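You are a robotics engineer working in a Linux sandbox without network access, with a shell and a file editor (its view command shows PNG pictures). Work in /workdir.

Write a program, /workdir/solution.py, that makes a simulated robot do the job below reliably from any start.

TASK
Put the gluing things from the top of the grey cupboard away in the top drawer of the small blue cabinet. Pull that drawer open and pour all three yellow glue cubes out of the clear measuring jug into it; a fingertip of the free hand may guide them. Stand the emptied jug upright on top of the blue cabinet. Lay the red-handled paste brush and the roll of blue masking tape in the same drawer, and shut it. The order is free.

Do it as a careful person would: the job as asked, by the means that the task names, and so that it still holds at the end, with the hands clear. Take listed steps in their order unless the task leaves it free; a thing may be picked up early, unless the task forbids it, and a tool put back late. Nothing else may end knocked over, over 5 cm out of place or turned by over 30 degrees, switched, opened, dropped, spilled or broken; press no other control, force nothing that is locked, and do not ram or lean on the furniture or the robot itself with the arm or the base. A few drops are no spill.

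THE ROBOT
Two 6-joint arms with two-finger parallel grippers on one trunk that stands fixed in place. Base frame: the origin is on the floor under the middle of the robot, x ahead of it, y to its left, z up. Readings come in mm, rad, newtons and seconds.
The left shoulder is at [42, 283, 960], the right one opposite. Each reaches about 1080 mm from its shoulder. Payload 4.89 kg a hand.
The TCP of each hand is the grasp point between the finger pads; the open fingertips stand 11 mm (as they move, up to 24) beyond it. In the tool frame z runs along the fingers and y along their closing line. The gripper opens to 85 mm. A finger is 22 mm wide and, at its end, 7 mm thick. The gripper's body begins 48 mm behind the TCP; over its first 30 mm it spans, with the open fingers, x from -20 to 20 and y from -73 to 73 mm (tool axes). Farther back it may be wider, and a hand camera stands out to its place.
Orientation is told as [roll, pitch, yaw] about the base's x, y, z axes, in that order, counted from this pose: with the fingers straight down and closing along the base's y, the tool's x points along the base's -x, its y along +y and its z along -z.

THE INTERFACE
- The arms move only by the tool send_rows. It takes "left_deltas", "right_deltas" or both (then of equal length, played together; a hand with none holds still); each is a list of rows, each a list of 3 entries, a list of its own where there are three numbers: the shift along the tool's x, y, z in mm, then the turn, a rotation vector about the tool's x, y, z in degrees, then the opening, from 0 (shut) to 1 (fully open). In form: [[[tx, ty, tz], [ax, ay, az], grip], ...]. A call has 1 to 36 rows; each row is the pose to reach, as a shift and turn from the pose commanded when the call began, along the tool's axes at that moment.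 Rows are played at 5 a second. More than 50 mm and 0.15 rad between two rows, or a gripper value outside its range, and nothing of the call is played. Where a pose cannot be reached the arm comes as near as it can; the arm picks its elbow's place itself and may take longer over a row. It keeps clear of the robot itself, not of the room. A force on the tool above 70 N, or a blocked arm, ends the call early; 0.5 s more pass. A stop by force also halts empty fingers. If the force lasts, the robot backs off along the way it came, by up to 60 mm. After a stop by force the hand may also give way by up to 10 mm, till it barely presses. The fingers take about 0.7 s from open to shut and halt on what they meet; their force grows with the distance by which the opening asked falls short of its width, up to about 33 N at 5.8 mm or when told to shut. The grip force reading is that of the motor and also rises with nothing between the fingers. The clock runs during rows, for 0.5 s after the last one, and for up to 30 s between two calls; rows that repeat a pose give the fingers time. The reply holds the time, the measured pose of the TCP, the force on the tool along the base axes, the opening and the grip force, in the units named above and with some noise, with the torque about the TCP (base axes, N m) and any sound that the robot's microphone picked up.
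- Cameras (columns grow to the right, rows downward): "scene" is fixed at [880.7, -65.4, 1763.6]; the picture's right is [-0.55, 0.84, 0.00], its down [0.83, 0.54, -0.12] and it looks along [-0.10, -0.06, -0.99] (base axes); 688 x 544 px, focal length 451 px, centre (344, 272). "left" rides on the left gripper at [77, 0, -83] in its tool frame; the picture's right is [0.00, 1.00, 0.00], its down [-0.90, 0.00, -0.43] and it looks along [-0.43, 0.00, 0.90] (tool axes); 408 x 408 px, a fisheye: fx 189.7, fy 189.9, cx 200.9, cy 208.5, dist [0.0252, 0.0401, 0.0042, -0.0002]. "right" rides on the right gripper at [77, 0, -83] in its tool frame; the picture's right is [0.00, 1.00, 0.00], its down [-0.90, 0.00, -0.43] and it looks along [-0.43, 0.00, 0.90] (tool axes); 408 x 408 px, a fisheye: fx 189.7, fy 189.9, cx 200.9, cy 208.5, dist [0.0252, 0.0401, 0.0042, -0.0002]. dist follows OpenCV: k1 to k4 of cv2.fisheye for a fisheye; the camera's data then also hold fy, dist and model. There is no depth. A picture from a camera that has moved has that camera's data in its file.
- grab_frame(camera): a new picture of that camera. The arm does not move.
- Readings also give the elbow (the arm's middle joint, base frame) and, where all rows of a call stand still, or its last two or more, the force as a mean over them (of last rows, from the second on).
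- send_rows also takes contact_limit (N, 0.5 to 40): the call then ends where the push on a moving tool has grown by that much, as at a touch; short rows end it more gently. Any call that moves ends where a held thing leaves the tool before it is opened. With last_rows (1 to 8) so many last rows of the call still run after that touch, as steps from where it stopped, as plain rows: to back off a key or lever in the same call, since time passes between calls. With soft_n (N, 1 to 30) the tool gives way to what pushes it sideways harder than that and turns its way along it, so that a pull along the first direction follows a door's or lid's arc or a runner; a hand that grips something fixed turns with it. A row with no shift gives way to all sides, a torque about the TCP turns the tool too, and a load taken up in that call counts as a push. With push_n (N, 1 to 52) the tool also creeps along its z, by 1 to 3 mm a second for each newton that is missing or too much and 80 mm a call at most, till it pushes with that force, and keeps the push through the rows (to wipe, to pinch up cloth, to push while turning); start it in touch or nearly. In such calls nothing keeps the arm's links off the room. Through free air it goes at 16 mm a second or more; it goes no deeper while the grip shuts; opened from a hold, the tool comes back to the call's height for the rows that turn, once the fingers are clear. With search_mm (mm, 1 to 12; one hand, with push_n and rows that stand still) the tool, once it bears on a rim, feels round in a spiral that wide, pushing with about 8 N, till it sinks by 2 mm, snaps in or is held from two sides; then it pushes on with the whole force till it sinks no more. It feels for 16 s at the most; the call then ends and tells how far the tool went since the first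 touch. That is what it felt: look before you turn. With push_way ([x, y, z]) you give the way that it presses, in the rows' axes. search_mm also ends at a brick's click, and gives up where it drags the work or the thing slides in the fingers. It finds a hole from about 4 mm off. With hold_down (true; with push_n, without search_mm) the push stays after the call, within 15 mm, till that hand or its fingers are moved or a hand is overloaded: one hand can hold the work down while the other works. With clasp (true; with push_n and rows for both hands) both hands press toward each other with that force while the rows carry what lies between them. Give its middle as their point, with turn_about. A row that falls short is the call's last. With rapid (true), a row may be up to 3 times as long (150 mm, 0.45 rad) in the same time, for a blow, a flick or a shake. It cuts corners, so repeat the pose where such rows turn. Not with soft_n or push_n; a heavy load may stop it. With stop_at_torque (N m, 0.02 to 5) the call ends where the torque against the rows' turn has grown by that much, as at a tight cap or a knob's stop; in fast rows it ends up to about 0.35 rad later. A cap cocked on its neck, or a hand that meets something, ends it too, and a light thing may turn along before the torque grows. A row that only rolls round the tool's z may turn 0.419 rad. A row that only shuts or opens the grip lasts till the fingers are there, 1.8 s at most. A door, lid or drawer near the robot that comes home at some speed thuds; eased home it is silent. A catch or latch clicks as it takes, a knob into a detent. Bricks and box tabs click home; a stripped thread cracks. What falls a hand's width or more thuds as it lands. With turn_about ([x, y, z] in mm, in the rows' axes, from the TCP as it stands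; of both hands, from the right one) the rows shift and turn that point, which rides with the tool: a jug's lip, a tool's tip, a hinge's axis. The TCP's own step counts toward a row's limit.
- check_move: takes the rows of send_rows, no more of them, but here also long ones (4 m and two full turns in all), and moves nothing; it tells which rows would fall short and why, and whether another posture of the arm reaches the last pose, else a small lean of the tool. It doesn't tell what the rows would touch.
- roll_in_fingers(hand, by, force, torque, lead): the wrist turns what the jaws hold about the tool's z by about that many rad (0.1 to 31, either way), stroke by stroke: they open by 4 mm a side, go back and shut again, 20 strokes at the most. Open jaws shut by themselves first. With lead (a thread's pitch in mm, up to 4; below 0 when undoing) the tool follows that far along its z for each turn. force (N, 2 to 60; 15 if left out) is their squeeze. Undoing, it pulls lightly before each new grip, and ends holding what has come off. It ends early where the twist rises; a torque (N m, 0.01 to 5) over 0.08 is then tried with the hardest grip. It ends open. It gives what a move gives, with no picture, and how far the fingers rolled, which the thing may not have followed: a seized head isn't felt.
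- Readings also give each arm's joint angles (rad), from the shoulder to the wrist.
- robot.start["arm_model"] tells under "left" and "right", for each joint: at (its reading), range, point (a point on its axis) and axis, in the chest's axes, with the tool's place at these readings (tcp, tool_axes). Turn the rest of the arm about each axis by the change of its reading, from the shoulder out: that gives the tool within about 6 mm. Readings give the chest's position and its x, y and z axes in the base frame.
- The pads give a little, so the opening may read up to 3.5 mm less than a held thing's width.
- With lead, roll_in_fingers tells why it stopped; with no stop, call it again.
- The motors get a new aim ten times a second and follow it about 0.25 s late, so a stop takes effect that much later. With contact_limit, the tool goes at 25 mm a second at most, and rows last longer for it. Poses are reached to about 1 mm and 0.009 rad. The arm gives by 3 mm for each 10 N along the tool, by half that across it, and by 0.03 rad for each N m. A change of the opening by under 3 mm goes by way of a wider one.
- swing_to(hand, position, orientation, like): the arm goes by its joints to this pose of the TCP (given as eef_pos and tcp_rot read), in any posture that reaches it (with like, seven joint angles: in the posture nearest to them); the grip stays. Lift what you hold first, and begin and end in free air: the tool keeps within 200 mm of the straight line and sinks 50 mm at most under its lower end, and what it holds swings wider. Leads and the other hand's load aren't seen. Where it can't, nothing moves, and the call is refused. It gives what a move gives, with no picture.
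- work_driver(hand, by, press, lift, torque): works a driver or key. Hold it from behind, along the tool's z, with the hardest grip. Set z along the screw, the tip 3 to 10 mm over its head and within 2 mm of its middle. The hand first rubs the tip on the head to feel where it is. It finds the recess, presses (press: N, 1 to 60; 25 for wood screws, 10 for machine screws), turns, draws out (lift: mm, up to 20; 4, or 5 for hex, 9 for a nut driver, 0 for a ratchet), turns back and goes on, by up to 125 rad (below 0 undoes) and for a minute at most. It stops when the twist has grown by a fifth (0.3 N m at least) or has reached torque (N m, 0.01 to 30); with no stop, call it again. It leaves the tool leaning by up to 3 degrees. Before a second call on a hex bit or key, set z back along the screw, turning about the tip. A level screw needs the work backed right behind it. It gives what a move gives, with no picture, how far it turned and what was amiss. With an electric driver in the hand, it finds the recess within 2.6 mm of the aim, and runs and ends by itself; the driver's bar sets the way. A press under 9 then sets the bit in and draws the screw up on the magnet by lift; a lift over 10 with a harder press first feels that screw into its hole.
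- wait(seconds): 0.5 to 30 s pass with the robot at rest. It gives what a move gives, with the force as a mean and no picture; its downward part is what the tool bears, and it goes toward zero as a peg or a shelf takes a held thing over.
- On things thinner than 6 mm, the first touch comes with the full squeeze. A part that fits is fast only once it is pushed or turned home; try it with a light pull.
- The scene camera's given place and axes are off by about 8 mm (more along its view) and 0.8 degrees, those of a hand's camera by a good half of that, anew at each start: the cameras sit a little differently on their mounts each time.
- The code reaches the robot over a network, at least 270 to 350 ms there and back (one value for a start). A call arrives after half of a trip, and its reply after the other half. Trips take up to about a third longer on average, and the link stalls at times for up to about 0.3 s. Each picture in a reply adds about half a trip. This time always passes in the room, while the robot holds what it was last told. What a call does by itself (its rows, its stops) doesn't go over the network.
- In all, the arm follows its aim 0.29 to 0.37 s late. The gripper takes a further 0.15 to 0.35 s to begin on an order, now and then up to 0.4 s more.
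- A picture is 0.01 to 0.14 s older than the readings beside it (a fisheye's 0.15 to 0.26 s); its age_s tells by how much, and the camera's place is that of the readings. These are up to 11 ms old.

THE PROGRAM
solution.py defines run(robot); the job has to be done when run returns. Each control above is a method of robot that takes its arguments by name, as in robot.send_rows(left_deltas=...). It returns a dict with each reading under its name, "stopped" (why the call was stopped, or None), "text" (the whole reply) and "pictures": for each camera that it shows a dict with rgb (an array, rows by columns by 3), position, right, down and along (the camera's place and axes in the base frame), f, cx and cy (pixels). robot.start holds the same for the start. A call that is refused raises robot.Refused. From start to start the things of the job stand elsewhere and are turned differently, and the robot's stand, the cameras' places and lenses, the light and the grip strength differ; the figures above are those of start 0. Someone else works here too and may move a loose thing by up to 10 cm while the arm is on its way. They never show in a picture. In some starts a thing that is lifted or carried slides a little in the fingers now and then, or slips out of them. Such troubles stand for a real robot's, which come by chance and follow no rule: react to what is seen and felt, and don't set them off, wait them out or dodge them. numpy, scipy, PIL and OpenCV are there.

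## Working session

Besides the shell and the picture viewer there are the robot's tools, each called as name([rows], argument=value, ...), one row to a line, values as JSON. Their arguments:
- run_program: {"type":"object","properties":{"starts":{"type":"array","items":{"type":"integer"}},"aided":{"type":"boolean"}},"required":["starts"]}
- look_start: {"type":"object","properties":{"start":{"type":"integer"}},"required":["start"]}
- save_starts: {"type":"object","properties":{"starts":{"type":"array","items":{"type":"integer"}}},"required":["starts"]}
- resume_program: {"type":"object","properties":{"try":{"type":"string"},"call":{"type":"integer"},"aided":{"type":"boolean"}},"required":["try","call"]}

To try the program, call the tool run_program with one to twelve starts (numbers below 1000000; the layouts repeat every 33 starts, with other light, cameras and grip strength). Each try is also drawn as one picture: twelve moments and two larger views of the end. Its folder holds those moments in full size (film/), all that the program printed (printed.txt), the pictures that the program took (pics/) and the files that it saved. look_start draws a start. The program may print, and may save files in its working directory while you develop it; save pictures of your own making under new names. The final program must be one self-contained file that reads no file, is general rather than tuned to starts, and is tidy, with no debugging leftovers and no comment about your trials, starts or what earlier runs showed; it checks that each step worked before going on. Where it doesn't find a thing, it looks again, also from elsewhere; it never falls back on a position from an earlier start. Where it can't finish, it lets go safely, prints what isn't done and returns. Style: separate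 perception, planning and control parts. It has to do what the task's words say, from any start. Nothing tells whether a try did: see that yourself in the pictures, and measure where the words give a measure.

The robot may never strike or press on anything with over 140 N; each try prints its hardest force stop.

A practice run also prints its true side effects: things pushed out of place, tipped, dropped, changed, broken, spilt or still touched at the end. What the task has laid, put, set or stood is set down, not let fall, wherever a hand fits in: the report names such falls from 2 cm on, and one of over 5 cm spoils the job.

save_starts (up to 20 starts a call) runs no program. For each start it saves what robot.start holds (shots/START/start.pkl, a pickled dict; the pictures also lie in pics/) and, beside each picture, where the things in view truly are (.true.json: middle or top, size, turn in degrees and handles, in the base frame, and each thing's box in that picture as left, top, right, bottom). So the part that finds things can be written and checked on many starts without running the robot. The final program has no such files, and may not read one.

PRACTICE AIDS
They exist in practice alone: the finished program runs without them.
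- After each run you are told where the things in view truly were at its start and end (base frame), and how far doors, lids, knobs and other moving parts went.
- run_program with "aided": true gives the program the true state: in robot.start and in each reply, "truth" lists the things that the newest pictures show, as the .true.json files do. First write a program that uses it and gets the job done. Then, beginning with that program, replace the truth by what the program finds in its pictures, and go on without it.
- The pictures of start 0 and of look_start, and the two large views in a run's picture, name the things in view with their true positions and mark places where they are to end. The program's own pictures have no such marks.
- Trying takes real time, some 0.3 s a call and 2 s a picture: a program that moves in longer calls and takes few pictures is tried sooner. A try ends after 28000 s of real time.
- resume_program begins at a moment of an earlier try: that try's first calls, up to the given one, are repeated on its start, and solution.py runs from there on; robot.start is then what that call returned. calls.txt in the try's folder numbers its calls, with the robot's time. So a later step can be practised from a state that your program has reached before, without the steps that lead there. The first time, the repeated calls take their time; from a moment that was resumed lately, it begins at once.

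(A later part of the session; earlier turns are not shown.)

```bash
cd /workdir; sed -n 1,360p src/c_planning.py
```

```text
# ======================================================================
# Planning
# ======================================================================

STANDOFF = 110.0        # from where a grasp is approached
LIFT = 45.0             # how high a thing is carried over its support
HOVER = 25.0            # where the feeling descent onto an open support begins
TRANSIT_MARGIN = 22.0
CLOSE_MARGIN = 1.5
TRIED_GRIPS = 24
RELAY_COST = 3.0        # of setting a thing down once more on its way
FULL_TILT = 135 * DEG
WIDE_OPEN, OPEN_ENOUGH, HALF_OPEN = 300.0, 250.0, 150.0
FRONT_PITCHES = ((55, 55), (55, 68), (55, 80), (55, 92), (55, 104))
INSIDE_PITCHES = ((95, 95), (105, 105), (115, 115))
RUN_UP = 15.0           # before the fingertips meet the drawer's front
BAR_APPROACH_WIDTH, BAR_PULLING_WIDTH = 30.0, 16.0
WRISTS = (1, -1)        # the two postures of a wrist: the sign of its middle joint
CAMERA_IN_TOOL = (77.0, 0.0, -83.0)
JOINT_WEIGHTS = np.array([1.0, 1.0, 0.7, 0.4, 0.4, 0.2])


def other_hand(hand):
    return HANDS[1 - HANDS.index(hand)]


class Arm:
    """Kinematics of one arm. The left one is worked out as the mirror image of the right."""
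    JOINTS = [0, 1, 3, 4, 5, 6]

    def __init__(self, hand, model, chest):
        self.hand = hand
        self.mirror = np.array([1.0, 1.0 if hand == "right" else -1.0, 1.0])
        points, axes = np.array(model["point"])[self.JOINTS], np.array(model["axis"])[self.JOINTS]
        self.base = points[0] + chest
        self.limits = np.array(model["range"])[self.JOINTS].T
        self.upper, self.fore = (np.linalg.norm(np.cross(points[k + 1] - points[k], axes[1])) for k in (1, 2))
        self.shoulder_offset, self.elbow_offset, _, self.wrist_offset = np.abs((points[1:5] - points[0]) @ axes[1])
        self.wrist_length = abs((points[5] - points[4]) @ axes[4])
        self.tool_length = abs((np.array(model["tcp"]) - points[4]) @ axes[5])

    @staticmethod
    def _plane(azimuth):
        cos, sin = np.cos(azimuth), np.sin(azimuth)
        return np.stack([cos, sin, 0 * cos], -1), np.stack([-sin, cos, 0 * cos], -1), np.array([0.0, 0.0, 1.0])

    def _chain(self, joints):
        """Elbow and wrist in the arm's plane, the plane's normal, and the wrist's axes (base frame)."""
        ahead, side, up = self._plane(joints[..., 0])
        shoulder, elbow, bend, swivel, roll = (joints[..., k, None] for k in range(1, 6))
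        elbow_at = self.upper * (np.sin(shoulder) * ahead + np.cos(shoulder) * up)
        wrist_at = elbow_at + self.fore * (np.sin(shoulder + elbow) * ahead + np.cos(shoulder + elbow) * up)
        pitch = shoulder + elbow - bend
        stem = np.cos(pitch) * ahead - np.sin(pitch) * up
        z = np.cos(swivel) * side - np.sin(swivel) * (np.sin(pitch) * ahead + np.cos(pitch) * up)
        x = -np.cos(roll) * stem - np.sin(roll) * np.cross(z, stem)
        return [vector * self.mirror for vector in (elbow_at, wrist_at, side, stem, x, z)]

    def poses(self, joints):
        _, wrist, side, stem, x, z = self._chain(joints)
        poses = np.tile(np.eye(4), joints.shape[:-1] + (1, 1))
        tcp = self.base + wrist + self.wrist_offset * side + self.wrist_length * stem + self.tool_length * z
        poses[..., :3, :] = np.stack([x, np.cross(z, x), z, tcp], -1)
        return poses

    def solve(self, poses, wrist):
        """Joint angles, elbow up, for these tool poses; and how strained each is (inf: out of reach)."""
        x, z = poses[..., :3, 0] * self.mirror, poses[..., :3, 2] * self.mirror
        centre = (place_of(poses) - self.base) * self.mirror - self.tool_length * z
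        radius = np.maximum(np.hypot(centre[..., 0], centre[..., 1]), self.wrist_offset)
        azimuth = np.arctan2(centre[..., 1], centre[..., 0]) - np.arcsin(self.wrist_offset / radius)
        ahead, side, up = self._plane(azimuth)
        swivel = wrist * np.arccos(np.clip(dot(z, side), -1, 1))
        pitch = np.arctan2(-wrist * dot(z, ahead), -wrist * z[..., 2])
        stem = np.cos(pitch)[..., None] * ahead - np.sin(pitch)[..., None] * up
        out, high = dot(centre - self.wrist_length * stem, ahead), (centre - self.wrist_length * stem)[..., 2]
        elbow = np.arccos(np.clip((out ** 2 + high ** 2 - self.upper ** 2 - self.fore ** 2)
                                  / (2 * self.upper * self.fore), -1, 1))
        shoulder = np.arctan2(out, high) - np.arctan2(self.fore * np.sin(elbow), self.upper + self.fore * np.cos(elbow))
        middle = self.limits[:, 3].mean()
        bend = middle + wrapped(shoulder + elbow - pitch - middle)
        roll = np.arctan2(-dot(x, np.cross(z, stem)), -dot(x, stem))
        joints = np.stack([azimuth, shoulder, elbow, bend, swivel, roll], -1)
        slack = np.minimum.reduce([(elbow - 0.2) / 0.45, (np.abs(np.sin(swivel)) - 0.3) / 0.35,
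                                   (self.room(joints) - 0.05) / 0.3, (radius - 215) / 150])
        return joints, np.where(slack > 0, np.clip(1 - slack, 0, 1), np.inf)

    def room(self, joints):
        """The least angle left to a joint's limit."""
        return np.minimum(joints - self.limits[0], self.limits[1] - joints).min(-1)

    def spheres(self, joints):
        """Rows of (x, y, z, radius) round the upper arm, the forearm and the wrist."""
        elbow, wrist, side, stem, _, z = (vector[..., None, :] for vector in self._chain(joints))

        def row(a, b, count, radius):
            centres = self.base + a + np.linspace(0, 1, count)[:, None] * (b - a)
            return np.concatenate([centres, np.full(centres.shape[:-1] + (1,), radius)], -1)

        shoulder, inner, outer = self.shoulder_offset * side, self.elbow_offset * side, self.wrist_offset * side
        hub = wrist + outer + self.wrist_length * stem
        upper = [row(0 * side - (0, 0, 90), 0 * side, 2, 75), row(shoulder, elbow + shoulder, 6, 66)]
        fore = [row(elbow + inner, wrist + inner, 7, 62)]
        hand_side = [row(wrist + 0.5 * outer, wrist + outer - 20 * stem, 2, 52),
                     row(hub - 50 * stem, hub - 20 * z, 2, 52), row(hub + 30 * z, hub + 80 * z, 2, 50)]
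        return [np.concatenate(part, -2) for part in (upper, fore, hand_side)]

    @property
    def parked(self):
        """Joint angles with the arm drawn in and turned aside."""
        return np.array([-1.0, -0.3, 1.9, 1.6, math.pi / 2, -1.0])


def balls(centres, radius):
    centres = np.asarray(centres, float).reshape(-1, 3)
    return np.column_stack([centres, np.full(len(centres), radius)])


def moved_balls(poses, spheres):
    centres = transform(poses, spheres[:, :3])
    return np.concatenate([centres, np.broadcast_to(spheres[:, 3:], centres.shape[:-1] + (1,))], -1)


def hand_spheres(width):
    """Spheres round the gripper and its camera, in the tool frame."""
    tip, half = fingertip(width), width / 2
    parts = [balls(grid([0], [-18, 18], [-68]), 26), balls(grid([0], [0], [-105, -135]), 46),
             balls((85, 0, -95), 31), balls((55, 0, -120), 22)]
    for side in (-1, 1):
        knuckle, elbow = np.array([0, side * (half + 17), tip - 50]), np.array([0, side * (46 + half / 5), tip - 92])
        parts += [balls(grid([-7.5, 7.5], [side * (half + 3.5)], [tip - 3.5, tip - 16]), 3.5),
                  balls((0, side * (half + 9), tip - 32), 11), balls(knuckle, 16),
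                  balls((knuckle + elbow) / 2, 18), balls(elbow, 21)]
    return np.concatenate(parts)


HAND_HULL = np.concatenate([balls((0, 0, -5), 52), balls((0, 0, -70), 76), balls((80, 0, -100), 36)])


@dataclass
class Shape:
    """A loose thing as spheres (for carrying), as a rough hull, and as boxes (as an obstacle)."""
    spheres: np.ndarray
    hull: np.ndarray
    boxes: list


SHAPES = {
    "jug": Shape(
        np.concatenate([balls(circle(41, 10, 12), 10), balls(circle(51, 135, 16), 10), balls((69, 0, 138), 7),
                        balls(circle(33, 32, 8), 20), balls(circle(39, 112, 8), 20), balls((0, 0, 56), 54),
                        balls((0, 0, 86), 57), balls(grid([STRAP_X], [0], [42, 70, 130]), 12)]),
        balls((0, 0, 75), 96),
        [((-60, -60, 0), (JUG_LIP, 60, JUG_HEIGHT)), ((-101, -12, 0), (-60, 12, JUG_HEIGHT))]),
    "tape": Shape(
        balls(circle(45.5, 11, 20), 11), balls((0, 0, 12), 58),
        [((-x, -y, 0), (x, y, TAPE_HEIGHT)) for x, y in ((56, 22), (43, 43), (22, 56))]),
    "brush": Shape(
        np.concatenate([balls([(x, side * max(0.0, np.interp(x, (-60, -35, 10), (7, 3, 17.5))), 8)
                               for x in span(-107, 103, 15) for side in (-1, 1)], 8)]),
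        balls(grid([-70, 0, 70], [0], [8]), 48),
        [((-115, -15, 0), (-14, 15, BRUSH_HEIGHT)), ((-14, -26, 0), (BRUSH_END, 26, BRUSH_HEIGHT))]),
}

TRUNK_BOXES = [((-105, -565, 740), (185, 565, 800)), ((-75, -75, 0), (75, 75, 800)),
               ((-100, -35, 800), (-30, 35, 2000))]


@dataclass
class Layout:
    """What is known of the room."""
    cabinet: np.ndarray
    opening: float = 0.0
    things: dict = field(default_factory=dict)
    cubes: list = field(default_factory=list)
    clutter: list = field(default_factory=list)

    @property
    def cupboard_top(self):
        return Area(self.cabinet, CUPBOARD_X, CUPBOARD_Y, CUPBOARD_TOP)

    @property
    def cabinet_top(self):
        return Area(self.cabinet, (CABINET_FRONT, -CABINET_FRONT), (-CABINET_WIDTH / 2, CABINET_WIDTH / 2), CABINET_TOP)

    @property
    def drawer_floor(self):
        front = CABINET_FRONT - self.opening + DRAWER_FRONT_WALL
        return Area(self.cabinet, (front, front + DRAWER_LENGTH), (-DRAWER_HALF_WIDTH, DRAWER_HALF_WIDTH), DRAWER_FLOOR)

    def furniture(self):
        """Boxes (frame, low corner, high corner) of all that is fixed."""
        half, (back, left), (front, right) = CABINET_WIDTH / 2, *np.array([CUPBOARD_X, CUPBOARD_Y]).T[::-1]
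        middle = (left + right) / 2
        boxes = [((CABINET_FRONT, -half, 0), (-CABINET_FRONT, half, CABINET_TOP)),
                 ((BAR_X - 8, -65, 0), (CABINET_FRONT, 65, PANEL_BOTTOM - 35)),
                 ((front, right, 0), (back, left, CUPBOARD_TOP)),
                 ((front - 45, middle - 65, 450), (front, middle + 65, CUPBOARD_TOP - 20)),
                 ((front, right - 400, 0), (back, right, CUPBOARD_TOP)),
                 ((WALL_X, -3000, 0), (WALL_X + 500, 3000, 3000))]
        return [(self.cabinet, *box) for box in boxes] + [(np.eye(4), *box) for box in TRUNK_BOXES] + self.clutter

    def drawer(self):
        front, half = CABINET_FRONT - self.opening, DRAWER_HALF_WIDTH
        boxes = [((front, -PANEL_HALF_WIDTH, PANEL_BOTTOM), (front + PANEL_THICKNESS, PANEL_HALF_WIDTH, PANEL_TOP)),
                 ((front, -half, PANEL_BOTTOM), (front + DRAWER_FRONT_WALL, half, DRAWER_RIM)),
                 ((BAR_X - self.opening - 6, -62, BAR_Z - 6), (front, 62, BAR_Z + 6)),
                 ((front, -half, PANEL_BOTTOM - 30), (CABINET_FRONT, half, DRAWER_FLOOR)),
                 ((front, half, PANEL_BOTTOM), (CABINET_FRONT, half + 8, DRAWER_RIM)),
                 ((front, -half - 8, PANEL_BOTTOM), (CABINET_FRONT, -half, DRAWER_RIM))]
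        return [(self.cabinet, *box) for box in boxes]

    def loose(self, without=()):
        return self.cubes + [(pose, *box) for name, pose in self.things.items() if name not in without
                             for box in SHAPES[name].boxes]

    def obstacles(self, without=(), contents=True):
        """All boxes, but those of the things named and, if so asked, of the drawer's contents."""
        loose = [box for box in self.loose(without) if contents or box[0][2, 3] > DRAWER_RIM]
        return self.furniture() + self.drawer() + loose


def box_clearance(spheres, boxes):
    """The least gap between spheres (n, m, 4) and boxes, for each of the n."""
    spheres = spheres.astype(np.float32)
    least, last = np.full(spheres.shape[:-1], 1e4, np.float32), None
    for frame, low, high in boxes:
        if frame is not last:
            offsets = (spheres[..., :3] - place_of(frame).astype(np.float32)).reshape(-1, 3)
            local, last = (frame[:3, :3].T.astype(np.float32) @ offsets.T).reshape(3, *least.shape), frame
        x, y, z = (np.maximum(float(a) - values, values - float(b)) for values, a, b in zip(local, low, high))
        outside = np.sqrt(np.maximum(x, 0) ** 2 + np.maximum(y, 0) ** 2 + np.maximum(z, 0) ** 2)
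        least = np.minimum(least, outside + np.minimum(np.maximum(np.maximum(x, y), z), 0))
    return (least - spheres[..., 3]).min(-1)


def sphere_clearance(a, b):
    distances = np.linalg.norm(a[..., :, None, :3] - b[..., None, :, :3], axis=-1)
    return (distances - a[..., :, None, 3] - b[..., None, :, 3]).min((-1, -2))


class Space:
    """Where one arm may go, with its fingers at some opening and maybe a thing in them."""

    def __init__(self, arm, boxes, other_arm, width, grip=None):
        self.arm, self.boxes, self.other_arm = arm, boxes, other_arm
        self.body, self.hull = hand_spheres(width), HAND_HULL
        if grip:
            shape = SHAPES[grip.grasps.name]
            self.body = np.concatenate([self.body, moved_balls(inverse(grip.hold), shape.spheres)])
            self.hull = np.concatenate([self.hull, moved_balls(inverse(grip.hold), shape.hull)])

    def clearance(self, joints):
        poses = self.arm.poses(joints)
        upper, fore, wrist = self.arm.spheres(joints)
        hull = moved_balls(poses, self.hull)
        outer = np.concatenate([wrist, hull], -2)
        room = box_clearance(np.concatenate([fore, wrist, moved_balls(poses, self.body)], -2), self.boxes)
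        return np.minimum.reduce([room, sphere_clearance(upper, outer), sphere_clearance(fore, hull) + 25,
                                  sphere_clearance(np.concatenate([upper, fore, outer], -2), self.other_arm) - 20])

    def strain(self, poses, wrist, margin=CLOSE_MARGIN):
        """Strain at each pose; inf where it is out of reach or in collision."""
        joints, strain = self.arm.solve(poses, wrist)
        reached = np.flatnonzero(np.isfinite(strain))
        for part in np.array_split(reached, 1 + len(reached) // 400) if len(reached) else ():
            strain[part[self.clearance(joints[part]) < margin]] = np.inf
        return strain

    def follows(self, poses, wrist, margin=CLOSE_MARGIN):
        """Whether the tool can run through these poses in one sweep."""
        joints, strain = self.arm.solve(poses, wrist)
        return bool(np.isfinite(strain).all() and np.abs(np.diff(joints, axis=0)).max(initial=0) < 0.6
                    and (self.clearance(joints) >= margin).all())

    def crosses(self, joints):
        """Whether a path keeps well clear of things, but for its ends, which may be near them."""
        room, gained = self.clearance(joints), 2.0 * np.arange(len(joints))
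        return bool((room + 1 >= np.minimum(np.minimum(room[0] + gained, room[-1] + gained[::-1]), TRANSIT_MARGIN)).all())

    def route(self, start, goal):
        """Joint angles, close together, that lead from start to goal through free air; or None."""
        nodes = np.concatenate([[start, goal], self._stopovers(start, goal)])
        keep = (self.clearance(nodes) > TRANSIT_MARGIN) & (self.arm.room(nodes) > 0.1) & (nodes[:, 2] > 0.4)
        keep[:2] = True
        nodes = nodes[keep]
        costs = np.linalg.norm((nodes[:, None] - nodes) * JOINT_WEIGHTS, axis=-1) + 0.1
        passed = set()
        for _ in range(300):
            total, before = dijkstra(costs, indices=0, return_predecessors=True)
            if not np.isfinite(total[1]):
                return None
            chain = [1]
            while chain[0] != 0:
                chain.insert(0, before[chain[0]])
            legs = {(a, b): joint_line(nodes[a], nodes[b]) for a, b in zip(chain, chain[1:])}
            for (a, b), leg in legs.items():
                if (a, b) not in passed and not self.crosses(np.concatenate([[nodes[a]], leg])):
                    costs[a, b] = costs[b, a] = np.inf
                    break
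                passed.add((a, b))
            else:
                return np.concatenate([[start], *legs.values()])
        return None

    @staticmethod
    def _stopovers(start, goal):
        """Postures between two others, with the hand raised or drawn in."""
        mix, shoulder, elbow = grid([0, 0.5, 1], [0, -0.2, -0.45, -0.8], [0, -0.3, 0.3]).T
        nodes = start + mix[:, None] * (goal - start)
        nodes[:, 1:4] += np.column_stack([shoulder, elbow, shoulder + elbow])
        generator = np.random.default_rng(0)
        scattered = start + generator.random((60, 6)) * (goal - start) + generator.normal(0, 0.3, (60, 6))
        scattered[:, 1:3] = generator.uniform((-0.3, 1.2), (0.5, 2.1), (60, 2))
        return np.concatenate([nodes, scattered])

    def carry(self, start, goal, wrist):
        """Poses that bring a held thing from start to goal, turning it about the vertical only; or None."""
        short = yaw_of(goal @ inverse(start))
        top = max(start[2, 3], goal[2, 3])
        inward = unit(np.append((self.arm.base - place_of(start + goal) / 2)[:2], 0))
        for rise, drawn_in, yaw in itertools.product((0, 50, 120), (0, 120, -120, 240),
                                                     (short, short - math.copysign(2 * math.pi, short))):
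            a, b = (np.array([*place_of(pose)[:2], top + rise]) for pose in (start, goal))
            corners = np.array([a, (a + b) / 2 + drawn_in * inward, b])
            length = np.linalg.norm(np.diff(corners, axis=0), axis=1).sum()
            parts = np.linspace(0, 1, 2 + int(max(length / 28, abs(yaw) / 0.09)))
            across = turn("z", parts * yaw) @ start
            across[:, :3, 3] = np.column_stack([np.interp(parts, (0, 0.5, 1), axis) for axis in corners.T])
            up, down = straight(start, across[0], 22), straight(across[-1], goal, 22)
            path = np.concatenate([up, across[1:], down])
            if self.follows(path, wrist) and self.crosses(self.arm.solve(across, wrist)[0]):
                return path
        return None


def joint_line(a, b):
    """Joint angles from a (left out) to b, in steps that suit one row each."""
    change = np.abs(b - a)
    count = max(1, math.ceil(change @ (1.0, 1.0, 0.7, 0.3, 0.3, 0.1) / 0.05), math.ceil(change.sum() / 0.2))
    return a + np.arange(1, count + 1)[:, None] / count * (b - a)


@dataclass
class Grasps:
    """Ways to hold a thing: tool poses in its frame with their costs, and the openings that go with them."""
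    name: str
    holds: np.ndarray
    costs: np.ndarray
    approach_width: float
    width: float
    release_width: float
    width_tolerance: float
    landing_force: float
    from_above: bool = True

    def leaving(self, tool):
        """The way of the opened hand off the thing."""
        way = span(0, STANDOFF + 20, 18)
```

```bash
cd /workdir; sed -n 360,720p src/c_planning.py
```

```text
        way = span(0, STANDOFF + 20, 18)
        return shift(0, 0, way) @ tool if self.from_above else shift(0, 0, -4) @ tool @ shift(0, 0, -0.8 * way)


def straight_back(tool):
    """The way of an empty hand back along its fingers."""
    return tool @ shift(0, 0, span(-15, -STANDOFF, 22))


def pinches(anchors, tip_height, width, leans, skews):
    """Pinches from above at anchor poses (closing along y), with the fingertips at this height; and their costs."""
    index, flip, lean, skew = grid(range(len(anchors)), (0, math.pi), np.array(leans) * DEG, np.array(skews) * DEG).T
    anchors = anchors[index.astype(int)]
    attitude = turn("z", flip) @ turn("y", lean) @ turn("x", skew) @ FINGERS_DOWN
    corners = grid([-PAD_HALF_WIDTH, PAD_HALF_WIDTH], [-width / 2 - 7, width / 2 + 7], [fingertip(width)])
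    tcp_height = tip_height - transform(attitude, corners)[..., 2].min(-1)
    back = (tcp_height - anchors[:, 2, 3]) / -attitude[:, 2, 2]
    return anchors @ attitude @ shift(0, 0, -back), np.abs(lean) / (30 * DEG) + np.abs(skew) / (12 * DEG)


def strap_pinches():
    """Pinches across the jug's handle from its side, rolled to make up for the jug's sag; and their costs."""
    side, pitch, roll = grid((1, -1), np.array([3, 12, 22]) * DEG, (0, math.pi)).T
    holds = (shift(STRAP_X, 0, 104) @ turn("y", -2 * DEG) @ turn("z", side * math.pi / 2)
             @ turn("y", pitch - math.pi / 2) @ FINGERS_DOWN @ turn("z", roll) @ shift(0, 0, -10))
    return holds, pitch / (30 * DEG)


LEANS = (0, 12, -12, 24, -24, 35, -35, 45, -45, 52, -52)
TAPE_TURNS = turn("z", np.arange(0, 360, 18) * DEG)
TAPE_WALL = Grasps("tape", *pinches(shift([0], (TAPE_RADIUS + TAPE_HOLE_RADIUS) / 2, 13), 3, 18, LEANS, (0, 10, -10)),
                   approach_width=48, width=18, release_width=32, width_tolerance=8, landing_force=6)
BRUSH_FERRULE = Grasps("brush", *pinches(shift([34], 0, 10), 3, 50, LEANS, (0, 5, -5)),
                       approach_width=78, width=50, release_width=62, width_tolerance=8, landing_force=6)
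JUG_STRAP = Grasps("jug", *strap_pinches(), approach_width=28, width=STRAP_THICKNESS, release_width=28,
                   width_tolerance=5, landing_force=3, from_above=False)
JUG_RIM = Grasps("jug", *pinches(turn("z", np.array([0, 25, -25, 180, 155, 205]) * DEG) @ shift(0, 58, 132),
                                 114, 3, (0, 15, -15, 30, -30), [0]),
                 approach_width=36, width=5, release_width=26, width_tolerance=3.5, landing_force=3)
FOR_RELAY = {"tape": TAPE_WALL, "brush": BRUSH_FERRULE, "jug": JUG_RIM}


@dataclass
class Goals:
    """Poses at which a thing may be set down, with their costs; crowded ones may lie on other things."""
    poses: np.ndarray
    costs: np.ndarray
    hover: float = HOVER
    crowded: bool = False


@dataclass
class Grip:
    """One hand's way of holding a thing: the posture of its wrist and the tool's pose in the thing's frame."""
    hand: str
    wrist: int
    grasps: Grasps
    hold: np.ndarray


@dataclass
class Transfer:
    """A grip, the pose of the thing for which it is meant, and what the whole way to the goal costs."""
    grip: Grip
    thing: np.ndarray
    cost: float


@dataclass
class Stroke:
    """How one hand slides the drawer: its poses on the way, and the drawer's opening at each."""
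    hand: str
    wrist: int
    poses: np.ndarray
    openings: np.ndarray


POUR_TILTS = np.array([0, 30, 60, 80, 95, 108, 150]) * DEG
POUR_LIP_HEIGHTS = DRAWER_FLOOR + np.array([284, 259, 199, 139, 79, 40, 40])


def pouring_poses(spots, tilts):
    """Poses of the jug at these tilts; a spot lies under its lip and points the way it pours."""
    heights = np.interp(tilts, POUR_TILTS, POUR_LIP_HEIGHTS) - DRAWER_FLOOR
    return spots @ shift(0, 0, heights) @ turn("y", tilts) @ shift(-JUG_LIP, 0, -JUG_HEIGHT)


def pouring_tilts(final):
    return np.concatenate([span(0, 90 * DEG, 4.5 * DEG)[:-1], span(90 * DEG, final, 1.5 * DEG)])


class Planner:
    """Chooses hands, grasps, goals and paths for the layout and the arms' present postures."""

    def __init__(self, arms, layout, joints):
        self.arms, self.layout, self.joints = arms, layout, joints
        self.failed_grips = []

    def space(self, hand, width, boxes, grip=None, other_parked=False):
        other = self.arms[other_hand(hand)]
        joints = other.parked if other_parked else self.joints(other.hand)
        spheres = np.concatenate([*other.spheres(joints), moved_balls(other.poses(joints), HAND_HULL)])
        return Space(self.arms[hand], boxes, spheres, width, grip)

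    def _travel(self, hand, poses, wrist):
        return np.abs(self.arms[hand].solve(poses, wrist)[0] - self.joints(hand)) @ JOINT_WEIGHTS

    def view(self, target, eye, wide):
        """Hand and joint angles for a picture of target from about eye; its rows are to run along wide."""
        offsets = (0, 60, -60, 130, -130, 220, -220, 330, -330)
        *offsets, roll = grid(offsets, offsets, (0, 70), np.arange(0, 360, 20) * DEG).T
        eyes = eye + np.column_stack(offsets)
        sight = unit(target - eyes)
        poses = (shift(*eyes.T) @ turn("z", np.arctan2(sight[:, 1], sight[:, 0]))
                 @ turn("y", np.arccos(sight[:, 2])) @ turn("z", roll) @ turn("y", 6 * DEG)
                 @ shift(*-np.array(CAMERA_IN_TOOL)))
        flaws = np.linalg.norm(offsets, axis=0) / 70 + 4 * (1 - np.abs(poses[:, :3, 1] @ wide))
        options = []
        for hand, wrist in itertools.product(HANDS, WRISTS):
            joints, strain = self.arms[hand].solve(poses, wrist)
            costs = flaws + strain + 0.4 * self._travel(hand, poses, wrist)
            order = np.argsort(costs)[:min(300, np.isfinite(costs).sum())]
            space = self.space(hand, FULL_OPENING, self.layout.obstacles(), other_parked=True)
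            free = order[np.isfinite(space.strain(poses[order], wrist, TRANSIT_MARGIN + 10))]
            options += [(costs[k], hand, joints[k]) for k in free[:1]]
        if not options:
            raise Setback("there is no place to look from")
        return min(options, key=lambda option: option[0])[1:]

    def _on_bar(self, openings, attitudes):
        """Tool poses with the drawer's bar between the fingers."""
        return self.layout.cabinet @ shift(BAR_X - openings, 0, BAR_Z) @ attitudes @ shift(0, 0, -14)

    def _on_panel(self, openings, attitudes, inside=False):
        """Tool poses with the shut fingertips on the upper part of the drawer's front."""
        tips = attitudes @ shift(0, 0, -fingertip(0))
        corners = grid([-PAD_HALF_WIDTH, PAD_HALF_WIDTH], [-7, 7], [fingertip(0), fingertip(0) - 20])
        corners = transform(tips, corners)[..., 0]
        x, depth = (PANEL_THICKNESS - corners.min(-1), 13) if inside else (-corners.max(-1), 18)
        return self.layout.cabinet @ shift(CABINET_FRONT - openings + x, 0, PANEL_TOP - depth) @ tips

    def _stroke(self, first, last, poses_at, pitches, rolls, width):
        """The best way from one opening to another, or None. Pitches are pairs, for the drawer in and out."""
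        boxes = self.layout.furniture() + [box for box in self.layout.loose() if box[0][2, 3] > DRAWER_RIM]
        openings, options = span(first, last, 12), []
        for (rank, pair), skew, roll in itertools.product(enumerate(pitches), (0, 15, -15, 30, -30), rolls):
            attitudes = (turn("y", (np.interp(openings, (30, 240), pair) - 90) * DEG) @ turn("x", skew * DEG)
                         @ turn("z", roll * DEG) @ FINGERS_DOWN)
            poses, on_drawer = poses_at(openings, attitudes), poses_at(self.layout.opening, attitudes)
            if box_clearance(moved_balls(on_drawer, hand_spheres(width)), self.layout.drawer()[:1]).min() < -0.5:
                continue
            for hand, wrist in itertools.product(HANDS, WRISTS):
                cost = (self.arms[hand].solve(poses, wrist)[1].max() + rank ** 2 / 4 + abs(skew) / 30
                        + 0.1 * self._travel(hand, poses[0], wrist))
                if np.isfinite(cost):
                    options.append((cost, Stroke(hand, wrist, poses, openings)))
        for _, stroke in sorted(options, key=lambda option: option[0]):
            poses = stroke.poses[openings > 7]
            whole = np.concatenate([straight_back(poses[0])[::-1], poses, straight_back(poses[-1])])
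            if self.space(stroke.hand, 2 * width, boxes, other_parked=True).follows(whole, stroke.wrist, 4):
                return stroke
        return None

    def _push_from(self, opening):
        return self._stroke(opening + RUN_UP, 0, self._on_panel, FRONT_PITCHES, (0, 90, 180, -90), 0)

    def pull(self):
        """The way to pull the drawer out by its bar: all the way, or else far enough to reach in."""
        for target in (WIDE_OPEN, WIDE_OPEN - 15, HALF_OPEN + 40):
            stroke = self._stroke(self.layout.opening, target, self._on_bar, FRONT_PITCHES, (90, -90), BAR_PULLING_WIDTH)
            if stroke and self._push_from(target + 4):
                return stroke
        raise Setback("the drawer's bar cannot be reached")

    def hook(self):
        """The way to pull the half-open drawer farther out from within."""
        for target in (WIDE_OPEN, WIDE_OPEN - 15, OPEN_ENOUGH + 10):
            stroke = self._stroke(self.layout.opening - RUN_UP, target, lambda *way: self._on_panel(*way, inside=True),
                                  INSIDE_PITCHES, (90, -90), 0)
            if stroke and self._push_from(target + 4):
                return stroke
        raise Setback("the drawer cannot be drawn farther out")

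    def push(self):
        """The way to push the drawer shut."""
        stroke = self._push_from(self.layout.opening)
        if stroke is None:
            raise Setback("the drawer's front cannot be reached")
        return stroke

    def _pick_strain(self, hand, wrist, grasps, tools):
        """Strain of coming to each of these tool poses and lifting from it."""
        space = self.space(hand, grasps.approach_width, self.layout.obstacles([grasps.name]), other_parked=True)
        stages = ((tools, CLOSE_MARGIN), (tools @ shift(0, 0, -STANDOFF), 15),
                  (tools @ shift(0, 0, -30), CLOSE_MARGIN), (shift(0, 0, LIFT) @ tools, CLOSE_MARGIN))
        strain = np.max([space.arm.solve(poses, wrist)[1] for poses, _ in stages], axis=0)
        for poses, margin in stages:
            usable = np.isfinite(strain)
            strain[usable] = np.maximum(strain[usable], space.strain(poses[usable], wrist, margin))
        return strain

    def _approaches(self, grip, thing):
        """Whether the hand can run in straight to take the thing at this pose."""
        space = self.space(grip.hand, grip.grasps.approach_width, self.layout.obstacles([grip.grasps.name]),
                           other_parked=True)
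        return space.follows(thing @ grip.hold @ shift(0, 0, span(-STANDOFF, 0, 22)), grip.wrist)

    def _picks(self, grasps, things):
        """For each grip that can take the thing at one of these poses: (cost, grip, best pose), cheapest first."""
        options, tools = [], (things @ grasps.holds[:, None]).reshape(-1, 4, 4)
        for hand, wrist in itertools.product(HANDS, WRISTS):
            costs = 2 * self._pick_strain(hand, wrist, grasps, tools) + 0.05 * self._travel(hand, tools, wrist)
            for hold, row in zip(grasps.holds, costs.reshape(-1, len(things)) + grasps.costs[:, None]):
                if np.isfinite(row.min()):
                    failures = sum(grip.hand == hand and np.allclose(grip.hold, hold) for grip in self.failed_grips)
                    options.append((row.min() + 0.3 * failures ** 3, Grip(hand, wrist, grasps, hold),
                                    things[np.argmin(row)]))
        return sorted(options, key=lambda option: option[0])

    def placement(self, grip, start, goals, other_parked=False):
        """The cheapest goal to which the thing can be carried from start, as (cost, goal, path); or None."""
        grasps, tools = grip.grasps, goals.poses @ grip.hold
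        costs = (goals.costs + 2 * self.arms[grip.hand].solve(tools, grip.wrist)[1]
                 + 0.1 * np.abs(yaw_of(tools @ inverse(start))))
        order = np.argsort(costs)[:min(1500, np.isfinite(costs).sum())]
        boxes = self.layout.obstacles([grasps.name], contents=not goals.crowded)
        order = order[box_clearance(moved_balls(tools[order], hand_spheres(grasps.release_width)), boxes)
                      >= CLOSE_MARGIN][:100]
        empty = self.space(grip.hand, grasps.release_width, boxes, other_parked=other_parked)
        loaded = self.space(grip.hand, grasps.width, self.layout.obstacles([grasps.name]), grip, other_parked)
        for k in order[np.isfinite(empty.strain(tools[order], grip.wrist))][:4]:
            if empty.follows(grasps.leaving(tools[k]), grip.wrist):
                path = loaded.carry(start, shift(0, 0, goals.hover) @ tools[k], grip.wrist)
                if path is not None:
                    return costs[k], goals.poses[k], path
        return None

    def pouring(self, grip, start, other_parked=False):
        """The best spot to pour at, as (cost, spot, path from start to the upright pose there); or None."""
        spots, costs = self._pouring_spots()
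        space = self.space(grip.hand, STRAP_THICKNESS, self.layout.obstacles(["jug"]), grip, other_parked)
        key_poses = pouring_poses(spots[:, None], np.array([0, 80 * DEG, 108 * DEG, FULL_TILT])) @ grip.hold
        costs = costs + 2 * space.arm.solve(key_poses, grip.wrist)[1].max(-1)
        order = np.argsort(costs)[:np.isfinite(costs).sum()]
        for column in (3, 2, 0):
            order = order[np.isfinite(space.strain(key_poses[order, column], grip.wrist, 10))]
        for k in order[:6]:
            poses = pouring_poses(spots[k], pouring_tilts(FULL_TILT)) @ grip.hold
            if space.follows(poses, grip.wrist, 8):
                path = space.carry(start, poses[0], grip.wrist)
                if path is not None:
                    return costs[k], spots[k], path
        return None

    def _pouring_spots(self):
        """Spots with room for the cubes to run out, best those that gather them at one end."""
        floor = self.layout.drawer_floor
        low, high = np.array([floor.xs[0], floor.ys[0]]), np.array([CABINET_FRONT, floor.ys[1]])
        x, y, yaw = grid(span(low[0] + 55, high[0] - 55, 20), span(low[1] + 55, high[1] - 55, 22),
                         np.arange(0, 360, 15) * DEG).T
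        lips, ways = np.column_stack([x, y]), np.column_stack([np.cos(yaw), np.sin(yaw)]) + 1e-9
        run = np.maximum((low - lips) / ways, (high - lips) / ways).min(-1)
        rests = np.clip(lips + 100 * ways, low + 20, high - 20)
        costs = np.maximum(125 - run, 0) / 25 + 1.5 - np.abs(rests[:, 0] - (low[0] + high[0]) / 2) / 90
        costs += 0.4 - np.abs(rests[:, 1]) / 200
        return (self.layout.cabinet @ level(x, y, DRAWER_FLOOR, yaw))[run > 95], costs[run > 95]

    def _delivery_cost(self, grip, thing, goals, pour):
        """What it costs to bring the thing from this pose to a goal, pouring on the way if asked."""
        start, cost = shift(0, 0, LIFT) @ thing @ grip.hold, 0.0
        if pour:
            pouring = self.pouring(grip, start, True)
            if pouring is None:
                return math.inf
            cost, start = pouring[0], pouring[2][-1]
        placement = self.placement(grip, start, goals, True)
        return cost + placement[0] if placement else math.inf

    def transfer(self, grasps, goals, pour=False):
        """The best way to take a thing and bring it to one of the goals; or None."""
        thing, best = self.layout.things[grasps.name], Transfer(None, None, math.inf)
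        things = thing @ TAPE_TURNS if grasps is TAPE_WALL else thing[None]
        for cost, grip, pose in self._picks(grasps, things)[:TRIED_GRIPS] if len(goals.poses) else ():
            if cost + goals.costs.min() > best.cost - 0.3:
                break
            if self._approaches(grip, pose):
                cost += self._delivery_cost(grip, pose, goals, pour)
                if cost < best.cost:
                    best = Transfer(grip, pose, cost)
        return best if best.grip else None

    def relay_goals(self, grasps, goals, pour=False):
        """Free places on the cupboard from which the thing can be brought to the goals."""
        area = self.layout.cupboard_top
        area.ys = (area.ys[1] - 480, area.ys[1])
        poses, room = self._places(grasps.name, area, 80, 45, range(0, 360, 15), self.layout.obstacles([grasps.name]))
        ends = transform(inverse(area.frame) @ poses, SHAPES[grasps.name].spheres[:, :3] * (grasps.name == "brush"))
        poses = poses[(room > 28) & (ends[..., 0].min(-1) > area.xs[0] + 20) & (ends[..., 1].max(-1) < area.ys[1] - 20)]
        costs = np.full(len(poses), np.inf)
        for k in np.argsort(grasps.costs, kind="stable")[:TRIED_GRIPS] if len(goals.poses) else ():
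            for hand, wrist in itertools.product(HANDS, WRISTS):
                if grasps.costs[k] + goals.costs.min() > costs.min() - 0.3:
                    continue
                picks = grasps.costs[k] + 2 * self._pick_strain(hand, wrist, grasps, poses @ grasps.holds[k])
                if picks.min() < costs.min():
                    grip = Grip(hand, wrist, grasps, grasps.holds[k])
                    costs = np.minimum(costs, picks + self._delivery_cost(grip, poses[np.argmin(picks)], goals, pour))
        return Goals(poses[np.isfinite(costs)], costs[np.isfinite(costs)])

    def _places(self, name, area, margin, step, yaws, boxes):
        """Poses of a thing on an area, and the room round it at each, the area itself left aside."""
        x, y, yaw = grid(span(area.xs[0] + margin, area.xs[1] - margin, step),
                         span(area.ys[0] + margin, area.ys[1] - margin, step), np.array(yaws) * DEG).T
        poses = area.frame @ level(x, y, area.z, yaw)
        standing = [box for box in boxes if box[0][2, 3] + box[2][2] > area.z + 1]
        return poses, box_clearance(moved_balls(poses, SHAPES[name].spheres), standing)

    def cabinet_goals(self):
        """Where the jug may stand on the cabinet: best in the middle."""
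        area = self.layout.cabinet_top
        poses, room = self._places("jug", area, 76, 25, range(0, 360, 12), self.layout.obstacles(["jug"]))
        costs = np.linalg.norm(place_of(inverse(area.frame) @ poses)[:, :2], axis=1) / 90
        return Goals(poses[room > 15], costs[room > 15])

    def drawer_goals(self, name, crowded=False):
        """Where a thing may lie in the open part of the drawer; the brush is to leave room for the tape."""
        area = self.layout.drawer_floor
        area.xs = (area.xs[0], CABINET_FRONT)
        yaws = [0] if name == "tape" else [side + yaw for side in (0, 180) for yaw in range(-42, 43, 6)]
        poses, room = self._places(name, area, TAPE_RADIUS + 5, 8, yaws, self.layout.obstacles([name]))
        walls = self._places(name, area, TAPE_RADIUS + 5, 8, yaws, self.layout.obstacles([name], contents=False))[1]
        usable = (walls if crowded else room) > 4
        poses, costs = poses[usable], np.maximum(14 - room[usable], 0) / 10
        hover = PANEL_TOP - DRAWER_FLOOR + HOVER
        if name == "tape":
            return Goals((poses[:, None] @ TAPE_TURNS).reshape(-1, 4, 4), np.repeat(costs, len(TAPE_TURNS)),
                         hover, crowded)
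        rolls, room = self._places("tape", area, TAPE_RADIUS + 8, 9, [0], self.layout.obstacles(["tape", name]))
        if (room > 6).any() and len(poses):
            rolls = balls(transform(inverse(poses), place_of(rolls[room > 6])), TAPE_RADIUS)
            left = box_clearance(rolls[:, None], [(np.eye(4), *box) for box in SHAPES[name].boxes])
            costs += np.clip(14 - left.reshape(len(poses), -1).max(-1), 0, 20) / 8
        return Goals(poses, costs, hover, crowded)

    def delivery(self, grasps, choices, pour=False, may_relay=True):
        """The next transfer toward the first choice of goals that can be reached, and that transfer's own goals."""
        for goals in choices:
            direct = self.transfer(grasps, goals, pour)
            if may_relay and (direct is None or direct.cost > RELAY_COST + 2):
                stations = self.relay_goals(grasps, goals, pour)
                relay = self.transfer(FOR_RELAY[grasps.name], stations)
                if relay and (direct is None or relay.cost + RELAY_COST < direct.cost):
                    return relay, stations
            if direct:
                return direct, goals
        raise Setback(f"no way to move the {grasps.name} was found")
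```

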